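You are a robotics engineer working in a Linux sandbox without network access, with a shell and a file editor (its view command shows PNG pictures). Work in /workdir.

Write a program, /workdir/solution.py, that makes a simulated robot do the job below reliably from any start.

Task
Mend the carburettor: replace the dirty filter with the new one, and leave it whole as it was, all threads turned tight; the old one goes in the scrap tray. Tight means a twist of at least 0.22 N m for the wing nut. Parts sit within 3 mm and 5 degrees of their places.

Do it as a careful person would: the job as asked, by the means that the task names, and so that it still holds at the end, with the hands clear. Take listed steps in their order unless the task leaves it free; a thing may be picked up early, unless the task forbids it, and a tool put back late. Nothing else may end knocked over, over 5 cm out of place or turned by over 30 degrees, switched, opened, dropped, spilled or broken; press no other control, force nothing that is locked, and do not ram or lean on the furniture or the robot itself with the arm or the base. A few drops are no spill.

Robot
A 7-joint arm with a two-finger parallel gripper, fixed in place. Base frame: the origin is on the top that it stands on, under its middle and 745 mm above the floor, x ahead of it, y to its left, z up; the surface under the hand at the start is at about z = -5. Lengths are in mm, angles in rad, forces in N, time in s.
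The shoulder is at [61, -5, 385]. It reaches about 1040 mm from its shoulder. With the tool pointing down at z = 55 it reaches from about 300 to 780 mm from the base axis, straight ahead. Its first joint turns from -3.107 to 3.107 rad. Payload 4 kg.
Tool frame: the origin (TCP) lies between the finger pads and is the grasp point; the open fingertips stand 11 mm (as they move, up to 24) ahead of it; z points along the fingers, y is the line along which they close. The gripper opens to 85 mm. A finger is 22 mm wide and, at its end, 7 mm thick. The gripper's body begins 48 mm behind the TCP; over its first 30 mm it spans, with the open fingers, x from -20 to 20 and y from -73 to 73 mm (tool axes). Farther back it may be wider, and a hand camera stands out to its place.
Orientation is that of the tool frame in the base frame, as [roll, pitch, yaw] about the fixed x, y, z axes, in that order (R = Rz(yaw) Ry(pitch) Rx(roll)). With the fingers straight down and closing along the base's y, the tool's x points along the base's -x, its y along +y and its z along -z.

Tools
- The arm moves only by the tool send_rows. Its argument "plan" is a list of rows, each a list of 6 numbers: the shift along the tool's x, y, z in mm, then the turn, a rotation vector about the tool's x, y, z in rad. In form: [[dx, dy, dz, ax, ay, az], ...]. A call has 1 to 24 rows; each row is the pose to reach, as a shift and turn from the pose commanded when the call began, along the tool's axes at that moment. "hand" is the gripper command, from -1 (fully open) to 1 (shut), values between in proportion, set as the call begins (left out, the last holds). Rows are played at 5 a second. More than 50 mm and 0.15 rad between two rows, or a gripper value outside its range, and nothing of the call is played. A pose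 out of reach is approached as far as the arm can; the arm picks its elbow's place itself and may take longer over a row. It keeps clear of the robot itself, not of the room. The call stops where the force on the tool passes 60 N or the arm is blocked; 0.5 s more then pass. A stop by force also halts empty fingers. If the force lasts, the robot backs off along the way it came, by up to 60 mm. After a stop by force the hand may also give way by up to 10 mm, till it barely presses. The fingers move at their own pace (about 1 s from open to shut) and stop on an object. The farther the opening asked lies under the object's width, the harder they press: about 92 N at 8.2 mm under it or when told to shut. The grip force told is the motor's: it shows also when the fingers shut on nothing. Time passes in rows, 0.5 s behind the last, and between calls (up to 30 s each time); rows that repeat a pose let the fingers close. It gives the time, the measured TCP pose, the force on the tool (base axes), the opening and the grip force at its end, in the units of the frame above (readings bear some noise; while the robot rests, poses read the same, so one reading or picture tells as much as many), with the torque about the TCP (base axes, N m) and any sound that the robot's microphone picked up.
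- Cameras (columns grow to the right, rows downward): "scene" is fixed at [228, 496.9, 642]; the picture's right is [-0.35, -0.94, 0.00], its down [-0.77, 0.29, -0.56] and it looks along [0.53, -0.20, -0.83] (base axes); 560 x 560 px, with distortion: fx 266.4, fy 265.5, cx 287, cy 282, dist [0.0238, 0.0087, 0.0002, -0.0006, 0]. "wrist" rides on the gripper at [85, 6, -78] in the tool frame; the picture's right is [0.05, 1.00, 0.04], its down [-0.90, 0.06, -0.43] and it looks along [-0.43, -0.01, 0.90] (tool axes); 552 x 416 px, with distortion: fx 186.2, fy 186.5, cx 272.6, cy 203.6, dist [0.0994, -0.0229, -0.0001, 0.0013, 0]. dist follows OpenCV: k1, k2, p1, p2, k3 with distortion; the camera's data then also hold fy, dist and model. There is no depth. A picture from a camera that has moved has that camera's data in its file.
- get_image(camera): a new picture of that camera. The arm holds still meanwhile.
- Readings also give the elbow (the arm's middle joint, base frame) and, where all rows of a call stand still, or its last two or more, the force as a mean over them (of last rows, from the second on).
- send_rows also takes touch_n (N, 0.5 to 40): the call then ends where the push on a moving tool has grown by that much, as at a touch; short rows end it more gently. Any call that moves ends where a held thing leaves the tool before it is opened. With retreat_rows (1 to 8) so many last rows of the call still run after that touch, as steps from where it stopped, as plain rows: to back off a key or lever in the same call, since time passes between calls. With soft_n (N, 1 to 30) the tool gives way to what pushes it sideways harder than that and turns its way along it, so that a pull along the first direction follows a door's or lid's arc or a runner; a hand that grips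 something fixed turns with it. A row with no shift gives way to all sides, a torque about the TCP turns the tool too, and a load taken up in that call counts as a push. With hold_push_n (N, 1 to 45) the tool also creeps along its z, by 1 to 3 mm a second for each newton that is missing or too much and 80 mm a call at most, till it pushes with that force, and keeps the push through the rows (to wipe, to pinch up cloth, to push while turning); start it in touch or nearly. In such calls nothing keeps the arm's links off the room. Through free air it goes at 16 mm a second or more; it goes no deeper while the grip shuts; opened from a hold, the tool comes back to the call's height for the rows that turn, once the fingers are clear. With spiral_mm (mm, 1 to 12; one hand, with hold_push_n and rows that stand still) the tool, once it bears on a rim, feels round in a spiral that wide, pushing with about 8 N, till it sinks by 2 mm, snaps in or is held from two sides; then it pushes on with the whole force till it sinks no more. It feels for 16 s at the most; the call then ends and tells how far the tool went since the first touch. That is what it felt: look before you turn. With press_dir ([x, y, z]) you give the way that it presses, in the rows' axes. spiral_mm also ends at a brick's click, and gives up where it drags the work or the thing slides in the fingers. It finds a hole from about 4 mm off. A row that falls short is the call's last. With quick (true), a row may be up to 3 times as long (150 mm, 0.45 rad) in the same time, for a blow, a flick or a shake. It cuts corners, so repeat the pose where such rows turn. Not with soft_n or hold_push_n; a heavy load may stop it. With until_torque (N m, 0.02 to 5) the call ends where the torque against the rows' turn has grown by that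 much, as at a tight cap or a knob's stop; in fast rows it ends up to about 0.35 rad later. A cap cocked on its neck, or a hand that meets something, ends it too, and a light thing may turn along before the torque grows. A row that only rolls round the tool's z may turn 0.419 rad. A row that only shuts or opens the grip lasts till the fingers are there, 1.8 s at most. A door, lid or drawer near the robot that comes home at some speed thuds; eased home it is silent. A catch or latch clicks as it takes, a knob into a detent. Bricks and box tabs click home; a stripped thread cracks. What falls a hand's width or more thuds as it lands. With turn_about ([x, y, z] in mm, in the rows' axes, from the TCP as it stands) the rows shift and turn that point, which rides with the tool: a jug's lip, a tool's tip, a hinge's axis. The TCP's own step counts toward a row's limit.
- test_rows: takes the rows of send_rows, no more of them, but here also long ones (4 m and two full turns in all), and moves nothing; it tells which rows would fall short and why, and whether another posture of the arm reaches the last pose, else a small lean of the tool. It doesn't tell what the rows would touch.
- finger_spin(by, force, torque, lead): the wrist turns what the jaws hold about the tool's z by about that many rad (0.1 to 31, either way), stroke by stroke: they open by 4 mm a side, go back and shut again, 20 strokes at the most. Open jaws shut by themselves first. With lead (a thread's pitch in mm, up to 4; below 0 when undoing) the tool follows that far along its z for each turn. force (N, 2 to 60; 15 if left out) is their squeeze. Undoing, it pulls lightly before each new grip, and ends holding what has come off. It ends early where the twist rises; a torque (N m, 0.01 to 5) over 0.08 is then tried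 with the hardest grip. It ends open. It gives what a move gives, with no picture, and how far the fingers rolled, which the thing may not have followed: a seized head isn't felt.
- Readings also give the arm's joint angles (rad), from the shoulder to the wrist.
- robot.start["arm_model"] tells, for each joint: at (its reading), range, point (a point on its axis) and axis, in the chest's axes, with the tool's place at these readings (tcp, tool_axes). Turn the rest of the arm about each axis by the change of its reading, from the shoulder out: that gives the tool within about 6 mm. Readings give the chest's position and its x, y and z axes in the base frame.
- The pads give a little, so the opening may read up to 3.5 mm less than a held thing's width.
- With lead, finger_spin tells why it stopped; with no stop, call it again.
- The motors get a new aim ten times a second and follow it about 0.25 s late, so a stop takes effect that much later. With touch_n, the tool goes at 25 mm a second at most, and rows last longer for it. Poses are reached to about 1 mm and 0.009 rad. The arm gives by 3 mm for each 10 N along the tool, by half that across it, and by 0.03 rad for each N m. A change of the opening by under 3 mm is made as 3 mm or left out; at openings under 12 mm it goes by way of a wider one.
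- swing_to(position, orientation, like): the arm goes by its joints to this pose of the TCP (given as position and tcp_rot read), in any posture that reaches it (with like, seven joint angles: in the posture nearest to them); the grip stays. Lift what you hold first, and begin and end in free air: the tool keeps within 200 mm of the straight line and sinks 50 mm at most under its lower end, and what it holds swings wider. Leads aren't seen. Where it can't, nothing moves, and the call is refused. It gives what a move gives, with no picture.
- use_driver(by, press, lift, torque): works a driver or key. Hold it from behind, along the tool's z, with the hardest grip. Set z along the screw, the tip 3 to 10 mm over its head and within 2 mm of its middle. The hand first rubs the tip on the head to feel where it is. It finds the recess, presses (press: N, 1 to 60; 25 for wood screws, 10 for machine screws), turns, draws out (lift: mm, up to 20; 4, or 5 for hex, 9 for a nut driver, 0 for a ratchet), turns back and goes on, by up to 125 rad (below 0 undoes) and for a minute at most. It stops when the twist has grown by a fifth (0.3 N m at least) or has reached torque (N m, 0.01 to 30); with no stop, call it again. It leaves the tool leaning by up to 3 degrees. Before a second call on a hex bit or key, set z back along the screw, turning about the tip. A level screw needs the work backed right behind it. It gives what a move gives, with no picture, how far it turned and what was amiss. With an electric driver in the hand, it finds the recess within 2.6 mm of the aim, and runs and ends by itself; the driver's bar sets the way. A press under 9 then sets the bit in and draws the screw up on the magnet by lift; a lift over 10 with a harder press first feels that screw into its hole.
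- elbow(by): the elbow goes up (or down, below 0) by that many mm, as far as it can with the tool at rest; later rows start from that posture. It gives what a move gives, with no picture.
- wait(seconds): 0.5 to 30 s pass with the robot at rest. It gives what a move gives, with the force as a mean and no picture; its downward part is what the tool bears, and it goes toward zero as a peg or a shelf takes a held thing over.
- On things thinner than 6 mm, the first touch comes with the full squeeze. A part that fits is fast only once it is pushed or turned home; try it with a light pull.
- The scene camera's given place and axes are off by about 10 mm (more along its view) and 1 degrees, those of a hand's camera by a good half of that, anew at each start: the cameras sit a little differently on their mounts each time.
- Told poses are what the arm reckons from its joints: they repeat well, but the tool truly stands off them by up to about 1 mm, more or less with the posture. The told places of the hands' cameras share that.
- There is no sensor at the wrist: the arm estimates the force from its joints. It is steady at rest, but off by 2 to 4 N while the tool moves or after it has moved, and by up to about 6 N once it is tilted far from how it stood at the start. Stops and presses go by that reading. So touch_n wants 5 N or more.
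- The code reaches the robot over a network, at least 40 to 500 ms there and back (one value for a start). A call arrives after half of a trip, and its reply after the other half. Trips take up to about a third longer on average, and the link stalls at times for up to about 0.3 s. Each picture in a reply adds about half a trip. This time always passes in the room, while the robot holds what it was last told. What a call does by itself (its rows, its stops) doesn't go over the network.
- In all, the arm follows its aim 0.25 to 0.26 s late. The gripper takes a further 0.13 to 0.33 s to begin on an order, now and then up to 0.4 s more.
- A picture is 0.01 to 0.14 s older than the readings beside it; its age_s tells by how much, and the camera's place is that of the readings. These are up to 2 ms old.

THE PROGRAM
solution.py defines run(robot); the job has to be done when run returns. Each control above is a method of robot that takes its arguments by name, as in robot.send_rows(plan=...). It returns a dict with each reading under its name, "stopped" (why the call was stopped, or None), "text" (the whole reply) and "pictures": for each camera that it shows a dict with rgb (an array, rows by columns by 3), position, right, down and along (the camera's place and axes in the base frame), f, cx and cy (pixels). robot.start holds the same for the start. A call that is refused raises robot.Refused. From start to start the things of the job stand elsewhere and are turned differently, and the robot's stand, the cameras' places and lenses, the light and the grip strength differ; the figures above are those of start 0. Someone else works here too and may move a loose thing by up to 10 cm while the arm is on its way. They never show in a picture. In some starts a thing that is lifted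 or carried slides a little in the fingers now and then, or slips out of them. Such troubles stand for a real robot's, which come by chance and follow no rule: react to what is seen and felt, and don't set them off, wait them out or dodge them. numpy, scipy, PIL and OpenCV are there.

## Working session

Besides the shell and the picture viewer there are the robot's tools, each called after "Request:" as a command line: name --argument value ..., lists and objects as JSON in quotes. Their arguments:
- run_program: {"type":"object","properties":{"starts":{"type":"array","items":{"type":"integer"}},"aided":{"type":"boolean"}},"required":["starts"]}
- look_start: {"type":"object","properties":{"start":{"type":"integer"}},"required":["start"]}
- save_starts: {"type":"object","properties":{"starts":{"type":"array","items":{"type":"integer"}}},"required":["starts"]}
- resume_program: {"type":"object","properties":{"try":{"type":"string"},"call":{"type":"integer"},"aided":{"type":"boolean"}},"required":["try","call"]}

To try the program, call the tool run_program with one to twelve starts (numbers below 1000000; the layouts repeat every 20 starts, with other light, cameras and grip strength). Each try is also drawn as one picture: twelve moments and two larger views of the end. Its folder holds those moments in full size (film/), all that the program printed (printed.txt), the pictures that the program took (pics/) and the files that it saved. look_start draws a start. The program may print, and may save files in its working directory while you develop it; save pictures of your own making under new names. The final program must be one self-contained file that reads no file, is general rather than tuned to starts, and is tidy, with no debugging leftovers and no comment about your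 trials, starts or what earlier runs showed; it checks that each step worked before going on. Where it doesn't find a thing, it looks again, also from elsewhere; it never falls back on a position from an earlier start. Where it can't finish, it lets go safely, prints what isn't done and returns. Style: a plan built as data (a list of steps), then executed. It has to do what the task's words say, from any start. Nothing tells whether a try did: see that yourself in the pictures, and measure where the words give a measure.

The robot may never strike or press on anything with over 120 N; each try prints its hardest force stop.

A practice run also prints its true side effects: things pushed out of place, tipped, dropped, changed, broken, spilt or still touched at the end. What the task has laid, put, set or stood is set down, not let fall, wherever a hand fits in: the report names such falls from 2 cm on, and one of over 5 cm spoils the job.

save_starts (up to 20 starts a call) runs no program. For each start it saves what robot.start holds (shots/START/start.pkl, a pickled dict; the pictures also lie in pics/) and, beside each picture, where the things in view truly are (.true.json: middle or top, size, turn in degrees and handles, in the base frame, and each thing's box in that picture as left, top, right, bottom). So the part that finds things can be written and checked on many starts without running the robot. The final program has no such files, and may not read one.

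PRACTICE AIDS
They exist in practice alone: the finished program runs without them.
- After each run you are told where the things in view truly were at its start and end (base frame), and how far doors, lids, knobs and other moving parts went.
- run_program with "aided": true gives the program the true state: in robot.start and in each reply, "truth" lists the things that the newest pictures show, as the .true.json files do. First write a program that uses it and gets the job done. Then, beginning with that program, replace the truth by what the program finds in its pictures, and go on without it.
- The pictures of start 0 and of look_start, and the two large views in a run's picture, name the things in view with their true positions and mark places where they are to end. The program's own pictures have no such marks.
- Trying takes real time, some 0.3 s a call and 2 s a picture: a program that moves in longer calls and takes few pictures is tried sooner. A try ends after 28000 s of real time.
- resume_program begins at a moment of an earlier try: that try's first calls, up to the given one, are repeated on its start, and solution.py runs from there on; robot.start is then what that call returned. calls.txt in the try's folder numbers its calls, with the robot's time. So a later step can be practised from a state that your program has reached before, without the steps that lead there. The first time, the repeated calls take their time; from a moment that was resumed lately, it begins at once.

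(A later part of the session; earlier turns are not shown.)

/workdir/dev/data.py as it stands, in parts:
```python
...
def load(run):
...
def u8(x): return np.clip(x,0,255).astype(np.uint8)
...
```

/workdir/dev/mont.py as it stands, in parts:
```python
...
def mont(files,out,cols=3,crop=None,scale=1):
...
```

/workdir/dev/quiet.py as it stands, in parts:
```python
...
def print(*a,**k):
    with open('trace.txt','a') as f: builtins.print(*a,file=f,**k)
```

```bash
cd /workdir && ls -la . src dev runs | head -120 && cat src/a_geometry.py
```

```text
.:
total 40
drwxr-xr-x  8 agent agent 4096 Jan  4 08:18 .
drwxr-xr-x 22 root  root  4096 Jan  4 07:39 ..
drwxr-xr-x  2 agent agent 4096 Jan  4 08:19 dev
drwxr-xr-x  2 agent agent 4096 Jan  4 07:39 pics
drwxr-xr-x 28 agent agent 4096 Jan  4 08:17 runs
drwxr-xr-x 22 agent agent 4096 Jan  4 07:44 shots
-rw-r--r--  1 agent agent 5403 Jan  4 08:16 solution.py
drwxr-xr-x  2 agent agent 4096 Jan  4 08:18 src
drwxr-xr-x  3 agent agent 4096 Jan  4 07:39 start0

dev:
total 72
drwxr-xr-x 2 agent agent 4096 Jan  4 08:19 .
drwxr-xr-x 8 agent agent 4096 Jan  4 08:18 ..
-rw-r--r-- 1 agent agent 5566 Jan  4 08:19 cal.pkl
-rw-r--r-- 1 agent agent 1492 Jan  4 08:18 data.py
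-rw-r--r-- 1 agent agent  994 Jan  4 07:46 e1.py
-rw-r--r-- 1 agent agent  975 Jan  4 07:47 e2.py
-rw-r--r-- 1 agent agent  855 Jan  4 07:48 e3.py
-rw-r--r-- 1 agent agent  824 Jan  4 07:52 e4.py
-rw-r--r-- 1 agent agent  599 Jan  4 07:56 e5.py
-rw-r--r-- 1 agent agent  446 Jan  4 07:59 e6.py
-rw-r--r-- 1 agent agent  407 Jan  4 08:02 e7.py
-rw-r--r-- 1 agent agent 2168 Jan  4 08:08 e8.py
-rw-r--r-- 1 agent agent 1278 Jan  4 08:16 e9.py
-rw-r--r-- 1 agent agent 3167 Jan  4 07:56 lib0.py
-rw-r--r-- 1 agent agent 4023 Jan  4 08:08 lib1.py
-rw-r--r-- 1 agent agent 1026 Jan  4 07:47 mont.py
-rw-r--r-- 1 agent agent  102 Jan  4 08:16 quiet.py

runs:
total 112
drwxr-xr-x 28 agent agent 4096 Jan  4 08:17 .
drwxr-xr-x  8 agent agent 4096 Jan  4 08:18 ..
drwxr-xr-x  4 agent agent 4096 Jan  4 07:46 002_start0
drwxr-xr-x  4 agent agent 4096 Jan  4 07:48 003_start0
drwxr-xr-x  4 agent agent 4096 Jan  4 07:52 004_start0
drwxr-xr-x  4 agent agent 4096 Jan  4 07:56 005_start0
drwxr-xr-x  4 agent agent 4096 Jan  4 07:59 006_start0
drwxr-xr-x  4 agent agent 4096 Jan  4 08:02 007_start0
drwxr-xr-x  4 agent agent 4096 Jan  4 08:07 008_start0
drwxr-xr-x  4 agent agent 4096 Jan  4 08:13 009_start0
drwxr-xr-x  4 agent agent 4096 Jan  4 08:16 010_start1
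drwxr-xr-x  4 agent agent 4096 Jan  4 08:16 010_start10
drwxr-xr-x  4 agent agent 4096 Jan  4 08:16 010_start16
drwxr-xr-x  4 agent agent 4096 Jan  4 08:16 010_start4
drwxr-xr-x  4 agent agent 4096 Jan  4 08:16 010_start5
drwxr-xr-x  4 agent agent 4096 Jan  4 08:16 010_start6
drwxr-xr-x  4 agent agent 4096 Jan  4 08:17 011_start11
drwxr-xr-x  4 agent agent 4096 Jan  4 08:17 011_start12
drwxr-xr-x  4 agent agent 4096 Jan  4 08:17 011_start13
drwxr-xr-x  4 agent agent 4096 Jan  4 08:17 011_start14
drwxr-xr-x  4 agent agent 4096 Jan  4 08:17 011_start15
drwxr-xr-x  4 agent agent 4096 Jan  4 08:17 011_start17
drwxr-xr-x  4 agent agent 4096 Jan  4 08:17 011_start18
drwxr-xr-x  4 agent agent 4096 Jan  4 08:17 011_start19
drwxr-xr-x  4 agent agent 4096 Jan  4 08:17 011_start2
drwxr-xr-x  4 agent agent 4096 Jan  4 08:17 011_start7
drwxr-xr-x  4 agent agent 4096 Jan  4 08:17 011_start8
drwxr-xr-x  4 agent agent 4096 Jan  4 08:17 011_start9

src:
total 28
drwxr-xr-x 2 agent agent 4096 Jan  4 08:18 .
drwxr-xr-x 8 agent agent 4096 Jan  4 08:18 ..
-rw-r--r-- 1 agent agent 7414 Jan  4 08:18 a_geometry.py
-rw-r--r-- 1 agent agent 2993 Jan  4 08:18 b_fit.py
-rw-r--r-- 1 agent agent 4598 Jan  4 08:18 c_lid.py
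"""Replace the carburettor's dirty air filter with the new one.

Lengths are in mm, angles in rad and places in the base frame. The job is the list PLAN at the
end of the file; each step is a method of Job that checks its own result.
"""
from dataclasses import dataclass, field, replace

import cv2
import numpy as np
from scipy import ndimage
from scipy.optimize import least_squares
from scipy.spatial.transform import Rotation

PI = np.pi
UP = np.array([0.0, 0.0, 1.0])


class Trouble(Exception):
    """A step can't be finished."""


# ---------------------------------------------------------------------------------- geometry

def wrap(angle, period=2 * PI):
    return (angle + period / 2) % period - period / 2


def turn(vector):
    return Rotation.from_rotvec(vector).as_matrix()


def turn_vector(rot):
    return Rotation.from_matrix(rot).as_rotvec()


def yawed(angle):
    return turn(UP * angle)


def toward(angle):
    return np.array([np.cos(angle), np.sin(angle), 0.0])


def at_height(point, z):
    return np.array([point[0], point[1], z], float)


def length(vector):
    return np.linalg.norm(vector, axis=-1)


@dataclass(frozen=True)
class Pose:
    """A place with axes; a part's pose also holds its size relative to its drawing."""
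    p: np.ndarray
    rot: np.ndarray = field(default_factory=lambda: np.eye(3))
    scale: float = 1.0

    @property
    def yaw(self):
        flip = 1.0 if self.rot[2, 2] >= 0 else -1.0
        return np.arctan2(self.rot[1, 0] - flip * self.rot[0, 1],
                          self.rot[0, 0] + flip * self.rot[1, 1])

    @property
    def tilt(self):
        return np.arccos(min(1.0, abs(self.rot[2, 2])))

    def out(self, points):
        return self.p + self.scale * np.asarray(points, float) @ self.rot.T

    def into(self, points):
        return (np.asarray(points, float) - self.p) @ self.rot / self.scale

    def carry(self, inner):
        return Pose(self.p + self.rot @ inner.p, self.rot @ inner.rot, inner.scale)

    def seen_from(self, frame):
        return Pose(frame.rot.T @ (self.p - frame.p), frame.rot.T @ self.rot, self.scale)

    def shifted(self, by):
        return replace(self, p=self.p + by)

    def raised_to(self, z):
        return replace(self, p=at_height(self.p, z))

    def turned(self, vector, about=None):
        about = self.p if about is None else about
        rot = turn(vector)
        return Pose(about + rot @ (self.p - about), rot @ self.rot, self.scale)


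def flat(point, yaw, scale=1.0):
    return Pose(np.array(point, float), yawed(yaw), scale)


def pointing_down(point, yaw, lean=0.0):
    """The tool with its camera on the side of yaw, leant about its closing line."""
    return Pose(np.array(point, float), yawed(yaw) @ np.diag([1.0, -1, -1]) @ turn([0, lean, 0]))


def tool_for(goal, held):
    """The tool's pose that brings a part, held as given, to its goal."""
    rot = goal.rot @ held.rot.T
    return Pose(goal.p - rot @ held.p, rot)


def grid(half_x, half_y, step):
    """Points of the plane z = 0 around the origin, by rows of y."""
    xs, ys = (np.arange(-round(h / step), round(h / step) + 1) * step for h in (half_x, half_y))
    x, y = np.meshgrid(xs, ys)
    return np.stack([x, y, np.zeros(x.shape)], axis=-1)


def spine_distance(points, half_spine):
    """Distance from the middle line of an oval with straight sides."""
    return np.hypot(np.maximum(np.abs(points[..., 0]) - half_spine, 0), points[..., 1])


def oval(half_spine, radius, count):
    """Evenly spread points of such an oval, and the outward normals there."""
    arc, side = PI * radius, 2 * half_spine
    along = (np.arange(count) * 2 * (arc + side) / count + arc / 2) % (2 * (arc + side))
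    sign = np.where(along < arc + side, 1.0, -1.0)[:, None]
    along %= arc + side
    angle = np.minimum(along, arc) / radius - PI / 2
    normals = np.stack([np.cos(angle), np.sin(angle), 0 * angle], axis=-1)
    spine = np.outer(half_spine - np.maximum(along - arc, 0), [1, 0, 0])
    return sign * (spine + radius * normals), sign * normals


# ---------------------------------------------------------------------------------- pictures

class View:
    """A wrist picture; mount is the camera's shift and turn off its told place, in tool axes."""

    def __init__(self, picture, tool, opening, mount):
        self.rgb = np.asarray(picture["rgb"], np.float32)
        self.tool, self.opening = tool, opening
        self.lens = np.array([[picture["f"], 0, picture["cx"]],
                              [0, picture.get("fy", picture["f"]), picture["cy"]], [0, 0, 1]])
        self.dist = np.array(picture.get("dist", np.zeros(5)), float)
        axes = np.column_stack([picture[key] for key in ("right", "down", "along")])
        self.told = Pose(np.array(picture["position"], float), turn(turn_vector(axes)))
        self.camera = self.mounted(mount)

    def mounted(self, mount):
        return self.told.shifted(self.tool.rot @ mount[:3]).turned(self.tool.rot @ mount[3:])

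    def pixels(self, points):
        local = self.camera.into(points)
        depth = np.maximum(local[..., 2], 1e-3)
        x, y = local[..., 0] / depth, local[..., 1] / depth
        r2 = np.minimum(x * x + y * y, 3.0)
        k1, k2, p1, p2, k3 = self.dist
        gain = 1 + r2 * (k1 + r2 * (k2 + r2 * k3))
        u = x * gain + 2 * p1 * x * y + p2 * (r2 + 2 * x * x)
        v = y * gain + p1 * (r2 + 2 * y * y) + 2 * p2 * x * y
        found = np.stack([u, v], axis=-1) * np.diag(self.lens)[:2] + self.lens[:2, 2]
        return np.where((r2 < 3.0)[..., None], found, -1000.0)

    def sample(self, points, image=None):
        """The picture's values where these points appear."""
        image = self.rgb if image is None else image
        where = self.pixels(points).astype(np.float32)
        table = where.reshape(-1, where.shape[-2], 2)
        values = cv2.remap(image, table, None, cv2.INTER_LINEAR, borderMode=cv2.BORDER_REPLICATE)
        return values.reshape(where.shape[:-1] + image.shape[2:])

    def shows(self, points):
        """Whether these points lie in the picture and not behind the hand."""
        where = self.pixels(points)
        size = np.array(self.rgb.shape[1::-1])
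        visible = ((where > 1) & (where < size - 2)).all(axis=-1)
        eye = self.tool.into(self.camera.p)
        rays = self.tool.into(points) - eye
        for plane in (-13.0, 0.0, 13.0, 22.0):
            share = (plane - eye[0]) / np.minimum(rays[..., 0], -1e-6)
            side = np.abs(eye[1] + share * rays[..., 1]) - self.opening / 2
            behind = tip_reach(self.opening) - eye[2] - share * rays[..., 2]
            pad = (behind > -2.5) & (side > -2) & (side < 10 + 0.5 * behind) & (plane < 20)
            link = (behind > 28) & (side > -2 - 0.9 * np.maximum(behind - 36, 0)) & (side < behind)
            visible &= ~((pad | link) & (share < 1))
        return visible

    def onto_level(self, points, z):
        """Where the lines of sight through these points meet the level z."""
        rays = np.asarray(points, float) - self.camera.p
        return self.camera.p + rays * (z - self.camera.p[2]) / rays[..., 2:]


def tip_reach(opening):
    """How far the fingertips stand ahead of the TCP at this opening."""
    return np.sqrt(57.15 ** 2 - (opening / 2 - 6) ** 2) - 32.9


def blur(image, sigma):
    return cv2.GaussianBlur(np.asarray(image, np.float32), (0, 0), sigma)
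```

```bash
cd /workdir && cat src/b_fit.py src/c_lid.py dev/data.py dev/mont.py
```

```text
@dataclass
class Marks:
    """Short pieces of a part's lines (point and direction), and the rays they were seen along."""
    view: View
    points: np.ndarray
    tangents: np.ndarray
    rays: np.ndarray

    @classmethod
    def seen(cls, view, pose, points, normals, offsets):
        rays = view.camera.into(pose.out(points + normals * offsets[:, None]))
        return cls(view, points, np.cross(UP, normals), rays / length(rays)[:, None])

    def misses(self, pose, mount=None):
        """By how many pixels each ray misses its line."""
        camera = self.view.camera if mount is None else self.view.mounted(mount)
        across = np.cross(pose.out(self.points) - camera.p, self.tangents @ pose.rot.T)
        return self.view.lens[0, 0] * np.sum(across @ camera.rot * self.rays, 1) / length(across)


def freedom(xy=0.0, z=0.0, tilt=0.0, yaw=0.0, scale=0.0):
    """How far a fit may be expected to move a pose."""
    return np.array([xy, xy, z, tilt, tilt, yaw, scale], float)


def adjust(pose, marks, free, mount_free=None):
    """Fit a pose, and with mount_free also the camera's mount, to the marks."""
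    spread = np.r_[free, np.zeros(6) if mount_free is None else mount_free]
    loose = spread > 0

    def unpack(values):
        change = np.zeros(13)
        change[loose] = values * spread[loose]
        moved = pose.turned(change[3:6]).shifted(change[:3])
        return (replace(moved, scale=pose.scale * np.exp(change[6])),
                None if mount_free is None else change[7:])

    def residuals(values):
        guess = unpack(values)
        misses = np.concatenate([m.misses(*guess) for m in marks])
        return np.r_[np.sign(misses) * np.sqrt(np.log1p((misses / 0.6) ** 2)), values]

    return unpack(least_squares(residuals, np.zeros(loose.sum()), max_nfev=30).x)


def support(pose, marks, tolerance=1.0):
    """How many marks agree with the pose."""
    return int(sum((np.abs(m.misses(pose)) < tolerance).sum() for m in marks))


def profiles(view, pose, points, normals, offsets, image=None):
    """The picture along short lines across a part's edges, and which of them are in sight."""
    lines = pose.out(points[:, None] + normals[:, None] * offsets[:, None])
    return view.sample(lines, image), view.shows(lines[:, [0, len(offsets) // 2, -1]]).all(axis=1)


def peak_places(curves, offsets):
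    """The place and height of each curve's highest point, finer than the sampling."""
    rows = np.arange(len(curves))
    best = np.argmax(curves[:, 1:-1], axis=1) + 1
    left, top, right = (curves[rows, best + k] for k in (-1, 0, 1))
    nudge = np.clip((right - left) / np.maximum(2 * (2 * top - left - right), 1e-6), -1, 1)
    return offsets[best] + nudge * (offsets[1] - offsets[0]), top


def peaks(score, spacing, count):
    """Row and column of the highest local maxima."""
    tops = np.argwhere(score == ndimage.maximum_filter(score, spacing))
    return [tuple(t) for t in tops[np.argsort(-score[tuple(tops.T)])[:count]]]


# ---------------------------------------------------------------------------------- the lid
# Its origin is the middle of its flat top, with x toward one of its holes.

LID_SPINE, LID_RADIUS, LID_SKIRT = 38.5, 56.5, 8.5
LID_HEIGHT = 118.3
STUD_OFFSET = 57.9
KNOB_HALF, KNOB_HEIGHT = np.array([17.5, 12.0]), 15.5
STRIPES = ((25.9, 76.0), (34.7, 67.0), (43.7, 57.7))
STRIPE_WIDTH = 3.2


def redness(view):
    return view.rgb[..., 0] - view.rgb[..., 1]


def stripe_pattern(points):
    x, y = np.abs(points[..., 0]), np.abs(points[..., 1])
    return sum(np.exp(-((y - offset) / (0.7 * STRIPE_WIDTH)) ** 2) * (x < half)
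               for offset, half in STRIPES).astype(np.float32)


def thin_red(view, points, step):
    """Thin red lines on a patch of a plane."""
    red = blur(view.sample(points, redness(view)), 0.7)
    size = int(7.5 / step) | 1
    disc = cv2.getStructuringElement(cv2.MORPH_ELLIPSE, (size, size))
    lines = np.minimum(cv2.morphologyEx(red, cv2.MORPH_TOPHAT, disc), 40)
    return (lines - blur(lines, 3.5 / step)) * view.shows(points)


def match_stripes(view, guess, reach, turns, sizes):
    """The best match of the stripes near a guess, as (score, pose)."""
    step, best = 1.25, (-1.0, guess)
    patterns = {size: stripe_pattern(grid(86 * size, 52 * size, step) / size) for size in sizes}
    patterns = {size: p - blur(p, 3.5 / step) for size, p in patterns.items()}
    for angle in turns:
        frame = guess.turned(guess.rot[:, 2] * angle)
        patch = grid(86 * max(sizes) + reach, 52 * max(sizes) + reach, step)
        lines = thin_red(view, frame.out(patch), step)
        for size, pattern in patterns.items():
            score = cv2.matchTemplate(lines, pattern, cv2.TM_CCORR_NORMED)
            _, top, _, where = cv2.minMaxLoc(score)
            if top > best[0]:
                shift = (np.array(where) - (np.array(score.shape[::-1]) - 1) / 2) * step
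                sight = frame.out([*shift, 0]) - view.camera.p
                best = (top, replace(frame, p=view.camera.p + sight / size))
    return best


def spot_lid(view, z, scale=1.0):
    """Search a whole picture for the lid near the level z; gives (score, pose)."""
    step = 1.5
    reach = 1.5 * (view.camera.p[2] - z)
    points = at_height(view.camera.p, z) + grid(reach, reach, step)
    lines = thin_red(view, points, step)
    dy, dx = np.gradient(lines)
    grain = [blur(cv2.resize(t, None, fx=0.25, fy=0.25, interpolation=cv2.INTER_AREA), 7)
             for t in (dy * dy - dx * dx, -2 * dx * dy)]
    found = []
    for cell in peaks(np.hypot(*grain), 9, 3):
        middle = points[tuple(np.minimum(np.array(cell) * 4 + 2, len(points) - 1))]
        guess = flat(middle, np.arctan2(grain[1][cell], grain[0][cell]) / 2, scale)
        found.append(match_stripes(view, guess, 40, np.arange(-3, 4) * 0.025,
                                   np.arange(0.88, 1.13, 0.03)))
    return max(found, key=lambda f: f[0])


def stripe_marks(view, pose):
    """Measure the stripes' middles and ends close to where the pose puts them."""
    red, offsets = redness(view), np.linspace(-4.4, 4.4, 23)
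    middles = np.array([[x, side * y, 0] for y, half in STRIPES for side in (-1, 1)
                        for x in np.linspace(6 - half, half - 6, 12)])
    across = np.tile([0.0, 1, 0], (len(middles), 1))
    cuts = [profiles(view, pose, middles + [dx, 0, 0], across, offsets, red) for dx in (-3, 0, 3)]
    curves = np.mean([c for c, _ in cuts], axis=0)
    curves -= np.maximum(curves[:, :8].min(axis=1), curves[:, -8:].min(axis=1))[:, None]
    heights = curves.max(axis=1)
    weights = np.maximum(curves - 0.3 * heights[:, None], 0) + 1e-9
    shifts = weights @ offsets / weights.sum(axis=1)
    good = cuts[0][1] & cuts[2][1] & (heights > 8)

    ends = np.array([[end * half, side * y, 0] for y, half in STRIPES
                     for side in (-1, 1) for end in (-1, 1)])
    along = np.sign(ends) * [1, 0, 0]
    curves, in_sight = profiles(view, pose, ends, along, offsets, red)
    falls = -ndimage.gaussian_filter1d(curves, 1.5, axis=1, order=1, mode="nearest")
    end_shifts, steepness = peak_places(falls, offsets)
    good = np.r_[good, in_sight & (steepness > 1.2)]
    return Marks.seen(view, pose, np.r_[middles, ends][good], np.r_[across, along][good],
                      np.r_[shifts, end_shifts][good])


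def fit_lid(view, pose, free):
    """Refine the lid's pose in one picture; gives the pose and its marks."""
    for _ in range(3):
        marks = stripe_marks(view, pose)
        pose, _ = adjust(pose, [marks], free)
    return pose, marks


import sys,glob,pickle,numpy as np,types,os
sys.path.insert(0,'/workdir/dev')
from mont import mont
np.set_printoptions(precision=2,suppress=True,linewidth=200)
S=types.ModuleType('S'); sys.modules['S']=S
for f in sorted(glob.glob('/workdir/src/*.py')): exec(compile(open(f).read(),f,'exec'),S.__dict__)
globals().update({k:v for k,v in S.__dict__.items() if not k.startswith('__')})
def load(run):
    out=[]
    with open(f'{run}/log.pkl','rb') as f:
        while True:
            try: e=pickle.load(f)
            except EOFError: break
            out+= e if isinstance(e,list) else [e]
    vs=[]
    for e in out:
        tag,o,st=e[:3]
        if 'wrist' not in o['pictures']: continue
        v=View(o['pictures']['wrist'],Pose(np.array(st['position'],float),Rotation.from_euler('xyz',st['tcp_rot']).as_matrix()),st['width'],e[3] if len(e)>3 else np.zeros(6))
        v.tag=tag; v.truth=o.get('truth',[]); v.st=st; vs.append(v)
    return vs
def tr(vs,name):
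    if not isinstance(vs,list): vs=[vs]
    best=[]
    for v in vs:
        t=[t for t in v.truth if t['name']==name and 'centre' in t]
        if len(t)>len(best): best=t
    return best
def u8(x): return np.clip(x,0,255).astype(np.uint8)
SURV=sorted(glob.glob('/workdir/runs/01[01]_start*'),key=lambda s:int(s.split('start')[-1]))
def true_lid(vs):
    t=tr(vs,'air cleaner lid')[0]; s=t['size'][0]/190
    return flat([t['centre'][0],t['centre'][1],(t['centre'][2]+sum(t['foot_top_z']))/3-3.3*s],np.radians(t['yaw']),s)
import sys
from PIL import Image, ImageDraw
import os
def mont(files,out,cols=3,crop=None,scale=1):
    ims=[]
    for f in files:
        im=Image.open(f).convert('RGB') if isinstance(f,str) else Image.fromarray(f)
        if crop: im=im.crop(crop)
        if scale!=1: im=im.resize((int(im.width*scale),int(im.height*scale)),Image.LANCZOS)
        if isinstance(f,str): ImageDraw.Draw(im).text((3,3),'/'.join(f.split('/')[-3::2]),fill=(0,255,0))
        ims.append(im)
    w=max(i.width for i in ims);h=max(i.height for i in ims)
    M=Image.new('RGB',(w*min(cols,len(ims)),h*((len(ims)+cols-1)//cols)))
    for i,im in enumerate(ims): M.paste(im,((i%cols)*w,(i//cols)*h))
    M.save(out)
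if __name__=='__main__':
    import argparse
    p=argparse.ArgumentParser();p.add_argument('f',nargs='+');p.add_argument('-o',default='/tmp/m.png');p.add_argument('-c',type=int,default=3);p.add_argument('-s',type=float,default=1);p.add_argument('-b')
    a=p.parse_args(); mont(a.f,a.o,a.c,a.b and tuple(map(int,a.b.split(','))),a.s)
```

```bash
cd /workdir && cat dev/lib1.py dev/quiet.py dev/e8.py dev/e9.py /tmp/c.py
```

```text
import numpy as np, pickle, json
from scipy.spatial.transform import Rotation as Rot
np.set_printoptions(precision=2,suppress=True,linewidth=200)
PI=np.pi
def wrap(a,period=2*PI): return (a+period/2)%period-period/2
def rz(a): return Rot.from_euler('z',a).as_matrix()
def unit(a): return np.array([np.cos(a),np.sin(a),0.])
UP=np.array([0,0,1.])
def down(yaw, tilt=0.0, roll=0.0):
    return rz(yaw)@np.diag([1.,-1,-1])@Rot.from_rotvec([roll,tilt,0]).as_matrix()
def heading(R): return np.arctan2(R[1,0]+R[0,1],R[0,0]-R[1,1])
def azim(p): return np.arctan2(p[1],p[0]-60)
def at(p,z): return np.array([p[0],p[1],z],float)
def H(w): return float(np.clip(1-2*w/85.,-1,1))
class Arm:
    def __init__(s,robot):
        s.r=robot; s.take(robot.start); s.log=[]; s.aim=s.p.copy(); s.aimR=s.R.copy()
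    def take(s,o):
        s.o=o
        s.p=np.array(o['position'],float); s.R=Rot.from_euler('xyz',o['tcp_rot']).as_matrix(); s.q=o['joint angles']
        return o
    def say(s,tag):
        o=s.o
        extra=[l[:110] for l in o['text'].split('\n') if not l.startswith(('chest','elbow','time','position','tcp_rot','ft_force','moment','width','grip_force','joint','mean force'))]
        print('##',tag,'t',o['time'],'p',s.p,'e',(s.p-s.aim).round(1),'yaw %.1f'%np.degrees(heading(s.R)),'F',o['ft_force'],'Mz',o['moment'][2],'w',o['width'],'g',o['grip_force'],'q7',s.q[6],*extra)
    def play(s,poses,width=None,**kw):
        rows=[[float(v) for v in np.r_[s.aimR.T@(p-s.aim),Rot.from_matrix(s.aimR.T@R).as_rotvec()]] for p,R in poses]
        if width is not None: kw['hand']=H(width)
        o=s.take(s.r.send_rows(plan=rows,**kw))
        if o['stopped'] and "row's line" in o['text']:
            d=poses[-1][0]-s.aim; s.aim=s.aim+d*(d@(s.p-s.aim))/max(d@d,1e-9)
        elif o['stopped'] or 'spiral_mm' in kw: s.aim,s.aimR=s.p.copy(),s.R.copy()
        else: s.aim,s.aimR=np.array(poses[-1][0],float),poses[-1][1]
        if 'hold_push_n' in kw: s.aim[2]=s.p[2]-0.3*o['ft_force'][2]
        return o
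    def go(s,p=None,R=None,step=40,rstep=0.14,hold=0,**kw):
        p=s.aim if p is None else np.array(p,float); R=s.aimR if R is None else R
        while True:
            dy=wrap(heading(R)-heading(s.aimR)); q=s.q[6]+dy-wrap(azim(p)-azim(s.aim))
            if abs(q)>PI and abs(dy)>0.2: dy+=wrap(q)-q
            w=Rot.from_matrix((rz(dy)@s.aimR).T@R).as_rotvec(); d=p-s.aim
            n=max(1,int(np.ceil(max(np.linalg.norm(d)/step,(abs(dy)+np.linalg.norm(w))/rstep))))
            m=min(n,22,24-hold)
            poses=[(s.aim+d*u,rz(dy*u)@s.aimR@Rot.from_rotvec(w*u).as_matrix()) for u in np.arange(1,m+1)/n]
            if m==n: poses+= [poses[-1]]*hold
            o=s.play(poses,**kw)
            if o['stopped'] or m==n: return o
    def fly(s,p=None,R=None,**kw):
        p=s.aim if p is None else np.array(p,float); R=s.aimR if R is None else R
        o=s.go(p,R,**kw)
        e=s.p-s.aim; r=Rot.from_matrix(s.R@s.aimR.T).as_rotvec()
        if not o['stopped'] and (np.abs(e).max()>0.8 or np.abs(r).max()>0.008):
            s.play([(s.aim,s.aimR)]); e=s.p-s.aim; r=Rot.from_matrix(s.R@s.aimR.T).as_rotvec()
            if (np.abs(e).max()>0.8 or np.abs(r).max()>0.008):
                print('   fix',e,r*1000)
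                s.aim=s.aim+e-np.clip(e,-0.4,0.4); s.aimR=Rot.from_rotvec(r-np.clip(r,-0.003,0.003)).as_matrix()@s.aimR
                o=s.go(p,R)
        return o
    def hand(s,w): return s.play([(s.aim,s.aimR)],width=w)
    def twist(s,ang,rise=0,width=None,rs=0.4,**kw):
        n=int(np.ceil(abs(ang)/rs))
        return s.play([(s.aim+UP*rise*k/n,rz(ang*k/n)@s.aimR) for k in range(width is None,n+1)],width,**kw)
    def shot(s,tag,cam='wrist',show=None):
        o=s.r.get_image(camera=cam)
        s.log.append((tag,o,s.o)); pickle.dump(s.log[-1],open('log.pkl','ab'))
        for n in truth(o,show): print('     ',show,n['centre'],n['yaw'],n['tilt'],n['foot_top_z'])
        return o
def truth(o,name):
    return [t for t in o.get('truth',[]) if t['name']==name and 'centre' in t]
import builtins
def print(*a,**k):
    with open('trace.txt','a') as f: builtins.print(*a,file=f,**k)
def run(robot):
    a=Arm(robot); S=robot.start
    lid=truth(S,'air cleaner lid')[0]; c=np.array(lid['centre']); ly=np.radians(lid['yaw']); out=ly-PI/2
    table=-5; top=113
    for k,n in enumerate(truth(S,'wing nut')):
        p=np.array(n['centre']); y0=azim(p)-PI/2; y0+=wrap(np.radians(n['yaw'])-y0,PI)
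        a.fly(at(p,200),down(y0),width=44); a.fly(at(p,top+26)); a.say('at')
        for i in range(18):
            a.twist(PI*0.9999,0.5,width=0); a.say('turn%d'%i)
            if i>=10:
                z=a.aim[2]; a.go(a.aim+UP*8,step=2,touch_n=10); a.say('pull')
                if not a.o['stopped']: break
                a.go(at(a.aim,z))
            a.twist(-PI*0.9999,width=44)
        a.shot('off',show='wing nut')
        a.fly(at(p,190)); q=c+unit(out)*(-110)+unit(ly)*(k*60+110)
        a.fly(at(q,190),down(out)); a.fly(at(q,table+40)); a.shot('nut in hand',show='wing nut')
        a.go(at(q,table+15),step=2,touch_n=6); a.say('down'); a.hand(44); a.shot('nut down',show='wing nut')
        a.twist(PI/2); a.shot('nut side',show='wing nut')
        a.fly(at(q,table+45),width=85); a.fly(at(q,table+40)-unit(out+PI/2)*70); a.shot('nut top')
        a.fly(at(q,190))
    R=down(out)
    a.fly(at(c,190),R,width=50); a.fly(at(c,160)-unit(out)*60); a.shot('lid bare',show='air cleaner lid'); a.fly(at(c,160)); a.fly(at(c,top+26)); a.hand(0); a.say('knob'); a.shot('lid grip')
    a.go(at(c,top+50),step=4,touch_n=15); a.say('lift'); a.shot('lid up',show='air cleaner lid')
    a.fly(at(c,190)); q=c-unit(out)*140-unit(ly)*40
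    a.fly(at(q,190)); a.fly(at(q,table+55)); a.go(at(q,table+20),step=2,touch_n=6); a.say('lid down'); a.shot('lid down',show='air cleaner lid'); a.hand(60)
    a.fly(at(q,190),width=85)
    for y,b,z in ((0,60,160),(0,0,160),(0,-70,130),(PI/2,60,170)):
        a.fly(at(c,z+30)-unit(out+y)*b,down(out+y)); a.fly(at(a.aim,z)); a.shot('dirty',show='dirty filter')
    a.fly(at(c,180),R,width=45)
    g=c+unit(out)*42; a.fly(at(g,180)); a.fly(at(g,110)); a.shot('dirty pre')
    for w in (28,24,20,16,12): a.hand(w); a.say('w%d'%w)
    a.go(at(g,150),step=4,touch_n=15); a.say('lift'); a.shot('dirty up',show='dirty filter')
def run(robot):
    a=Arm(robot); S=robot.start
    w=S['pictures']['wrist']; cam=a.R.T@(w['position']-a.p)
    lid=truth(S,'air cleaner lid')[0]; c=np.array(lid['centre']); ly=np.radians(lid['yaw']); out=ly-PI/2
    az=azim(a.p)
    a.go(at(a.p,max(a.p[2],350)))
    def sv(az,r=540,z=350,tilt=0.2):
        a.go(at(unit(az)*r+[60,0,0],z),down(az,tilt),hold=1); a.say('sv'); print(a.q,a.o['elbow']); a.shot('survey')
    sv(az)
    for d in (-0.4,0,0.4): sv(azim(c)+d)
    top=lid['foot_top_z'][1]-16
    def view(p,y,h,tag):
        R=down(y); a.go(at(p,top+h)-R@cam,R,hold=1); a.say(tag); a.shot(tag)
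    view(c+unit(out)*50,out,230,'cal')
    view(c+unit(ly)*60,out+1.5,135,'cal')
    view(c+unit(ly)*70+unit(out)*45,out+0.5,135,'cal')
    view(c-unit(ly)*70+unit(out)*45,out-0.5,135,'cal')
    view(c-unit(ly)*60,out-1.5,135,'cal')
    view(c+unit(out-2.4)*50,out-2.4,145,'cal')
    view(c+unit(out+2.4)*50,out+2.4,145,'cal')
    a.fly(at(c,top+55),down(out),width=14)
    a.go(at(c,top+30),step=2,touch_n=6); a.say('touch'); a.shot('touch'); print('TOUCH',a.p[2]-lid['foot_top_z'][1])
    a.go(at(c,top+80),width=85); print(a.q)
    sc=S['pictures']['scene']['position']
    if False:
        a.go(at(c,330)); a.go(at(c,330),down(PI/2,-1.1)); a.say('look'); a.shot('cam')
import sys,time; sys.path.insert(0,'/workdir/dev')
from data import *
res={}
for r in SURV:
    vs=load(r); L=true_lid(vs); t=time.time()
    sp=[spot_lid(v,113) for v in vs[:4]]
    print(r[-8:],' '.join('%.2f/%d'%(s,length((p.p-L.p)[:2])) for s,p in sp),'%.1fs'%(time.time()-t),end=' | ')
    g=sp[2][1]; marks=[]; sc=[]
    for v in vs[2:3]+vs[4:11]:
        s,p=match_stripes(v,g,30,np.arange(-2,3)*0.02,np.arange(0.85,1.16,0.03))
        p,m=fit_lid(v,p,freedom(10,10,0.02,0.1)); marks.append(m); sc.append((s,support(p,[m])))
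    p,mount=adjust(g,marks,freedom(20,20,0,0.1,0.04),np.r_[6,6,8,.012,.012,.012])
    for v in vs: v.camera=v.mounted(mount)
    marks=[stripe_marks(m.view,p) for m in marks]
    p,mount=adjust(p,marks,freedom(20,20,0,0.1,0.04),np.r_[6,6,8,.012,.012,.012])
    z=vs[11].tool.p[2]-24.2-15.5*p.scale
    mount[2]-=z-p.p[2]; p=p.raised_to(z)
    rms=np.sqrt(np.mean(np.concatenate([m.misses(p,mount) for m in marks])**2))
    print('min %.2f %d'%(min(s[0] for s in sc),min(s[1] for s in sc)),'err',p.p-L.p,'%.1f'%np.degrees(wrap(p.yaw-L.yaw,PI)),'s %.3f'%(p.scale/L.scale),'rms %.2f'%rms,mount[:3].round(1),(mount[3:]*1000).round())
    res[r]=(p,mount)
pickle.dump(res,open('/workdir/dev/cal.pkl','wb'))
```

```bash
cd /workdir && sed -i 's/^STRIPES = .*/STRIPES = ((25.1, 73.7), (33.7, 65.0), (42.4, 56.0))/' src/c_lid.py && cp /tmp/c.py dev/calib.py && python3 dev/calib.py && python3 - <<'E'
import sys; sys.path.insert(0,'/workdir/dev')
from data import *
vs=load('/workdir/runs/009_start0')
print([ (i,v.tag) for i,v in enumerate(vs)])
mont([u8(v.rgb) for v in vs[:12]],'/tmp/m.png',3)
mont([u8(v.rgb) for v in vs[12:]],'/tmp/m2.png',3)
E
```

```text
0_start1 0.81/3 0.88/3 0.86/3 0.91/3 1.9s | min 0.83 71 err [-0.63  0.25 -0.23] 0.4 s 1.001 rms 0.14 [-5.2 -4.7  5. ] [-7.  2. -5.]
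1_start2 0.90/5 0.89/5 0.69/9 0.80/11 1.9s | min 0.69 52 err [ 0.09 -0.02 -0.45] -0.3 s 0.999 rms 0.18 [  6.6   3.2 -12.5] [-3.  8. -6.]
0_start4 0.54/13 0.81/8 0.81/5 0.91/6 1.9s | min 0.78 74 err [0.96 0.83 0.2 ] -0.5 s 1.002 rms 0.18 [ 7.2 -0.9 -8.4] [-2.  1.  1.]
0_start5 0.85/11 0.86/8 0.85/1 0.94/10 1.9s | min 0.83 72 err [-0.48 -0.53  0.  ] -0.6 s 0.999 rms 0.28 [1.5 1.7 2.8] [ 2. -7. -5.]
0_start6 0.88/7 0.85/7 0.57/4 0.87/9 1.9s | min 0.58 36 err [ 0.04 -0.42 -0.24] -0.4 s 0.997 rms 0.20 [ 2.3 -2.4 -3.1] [-1.  0.  5.]
1_start7 0.91/1 0.90/3 0.87/2 0.85/2 1.9s | min 0.79 72 err [-1.12 -0.75 -0.61] 0.5 s 1.003 rms 0.15 [-4.4 -0.  -2.7] [-2.  5. -2.]
1_start8 0.86/3 0.90/1 0.89/2 0.87/3 2.1s | min 0.83 75 err [ 0.13  0.82 -0.05] 0.1 s 0.999 rms 0.13 [-1.6 -0.1 -7.4] [0. 2. 3.]
1_start9 0.91/6 0.84/8 0.88/6 0.91/7 2.1s | min 0.77 74 err [ 0.04 -1.13 -0.25] -0.1 s 0.999 rms 0.44 [  2.2   9.7 -13.4] [10. -0. -7.]
_start10 0.81/6 0.93/5 0.76/4 0.90/7 2.0s | min 0.78 57 err [ 0.13 -0.21 -0.03] -0.2 s 0.998 rms 0.12 [ 1.5  0.3 -0.4] [-11.  10.   8.]
_start11 0.26/297 0.72/8 0.91/3 0.70/3 2.0s | min 0.85 74 err [-0.58 -0.01 -0.09] 0.4 s 0.998 rms 0.22 [ 1.1 -1.9 -4.4] [ 2.  4. -1.]
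_start12 0.88/6 0.89/6 0.75/7 0.73/15 1.9s | min 0.80 35 err [ 0.06  0.64 -0.29] 0.3 s 1.004 rms 0.16 [ -0.    2.2 -15.7] [-10.   2.  -8.]
_start13 0.90/5 0.85/9 0.71/4 0.88/5 1.9s | min 0.72 50 err [-0.34  0.5   0.01] -0.4 s 1.000 rms 0.15 [-7.9 -3.6  7.7] [-1.  6. -2.]
_start14 0.89/14 0.89/20 0.90/16 0.89/15 2.0s | min 0.81 75 err [ 0.22 -0.55  0.14] -0.3 s 0.996 rms 0.20 [-8.8 -7.  -3.7] [  8. -10.  -2.]
_start15 0.80/4 0.83/3 0.80/3 0.87/4 1.9s | min 0.83 75 err [ 0.1  -0.51 -0.35] 0.0 s 1.003 rms 0.14 [-0.9 -0.4  2.5] [ -9.   3. -11.]
_start16 0.70/3 0.88/7 0.75/3 0.90/7 2.0s | min 0.75 66 err [0.35 0.47 0.05] -0.4 s 1.001 rms 0.26 [ 1.8  0.9 -8.9] [ 0. -9.  2.]
_start17 0.57/20 0.73/4 0.80/6 0.82/10 2.2s | min 0.83 73 err [0.3  0.49 0.03] -0.7 s 0.998 rms 0.18 [-2.4  3.9 -1.2] [-2. -3. 14.]
_start18 0.91/10 0.89/9 0.89/4 0.90/4 2.1s | min 0.82 74 err [0.16 0.03 0.38] 0.2 s 0.997 rms 0.24 [-2.  -1.2 -0.5] [-5. -7. -8.]
_start19 0.88/7 0.86/9 0.77/3 0.90/2 2.2s | min 0.78 65 err [-0.01  0.44  0.24] 0.6 s 1.001 rms 0.19 [ 3.7 -3.8  2.3] [-12.  -5.   1.]
[(0, 'off'), (1, 'nut in hand'), (2, 'nut down'), (3, 'nut side'), (4, 'nut top'), (5, 'off'), (6, 'nut in hand'), (7, 'nut down'), (8, 'nut side'), (9, 'nut top'), (10, 'lid bare'), (11, 'lid grip'), (12, 'lid up'), (13, 'lid down'), (14, 'dirty'), (15, 'dirty'), (16, 'dirty'), (17, 'dirty'), (18, 'dirty pre'), (19, 'dirty up')]
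```

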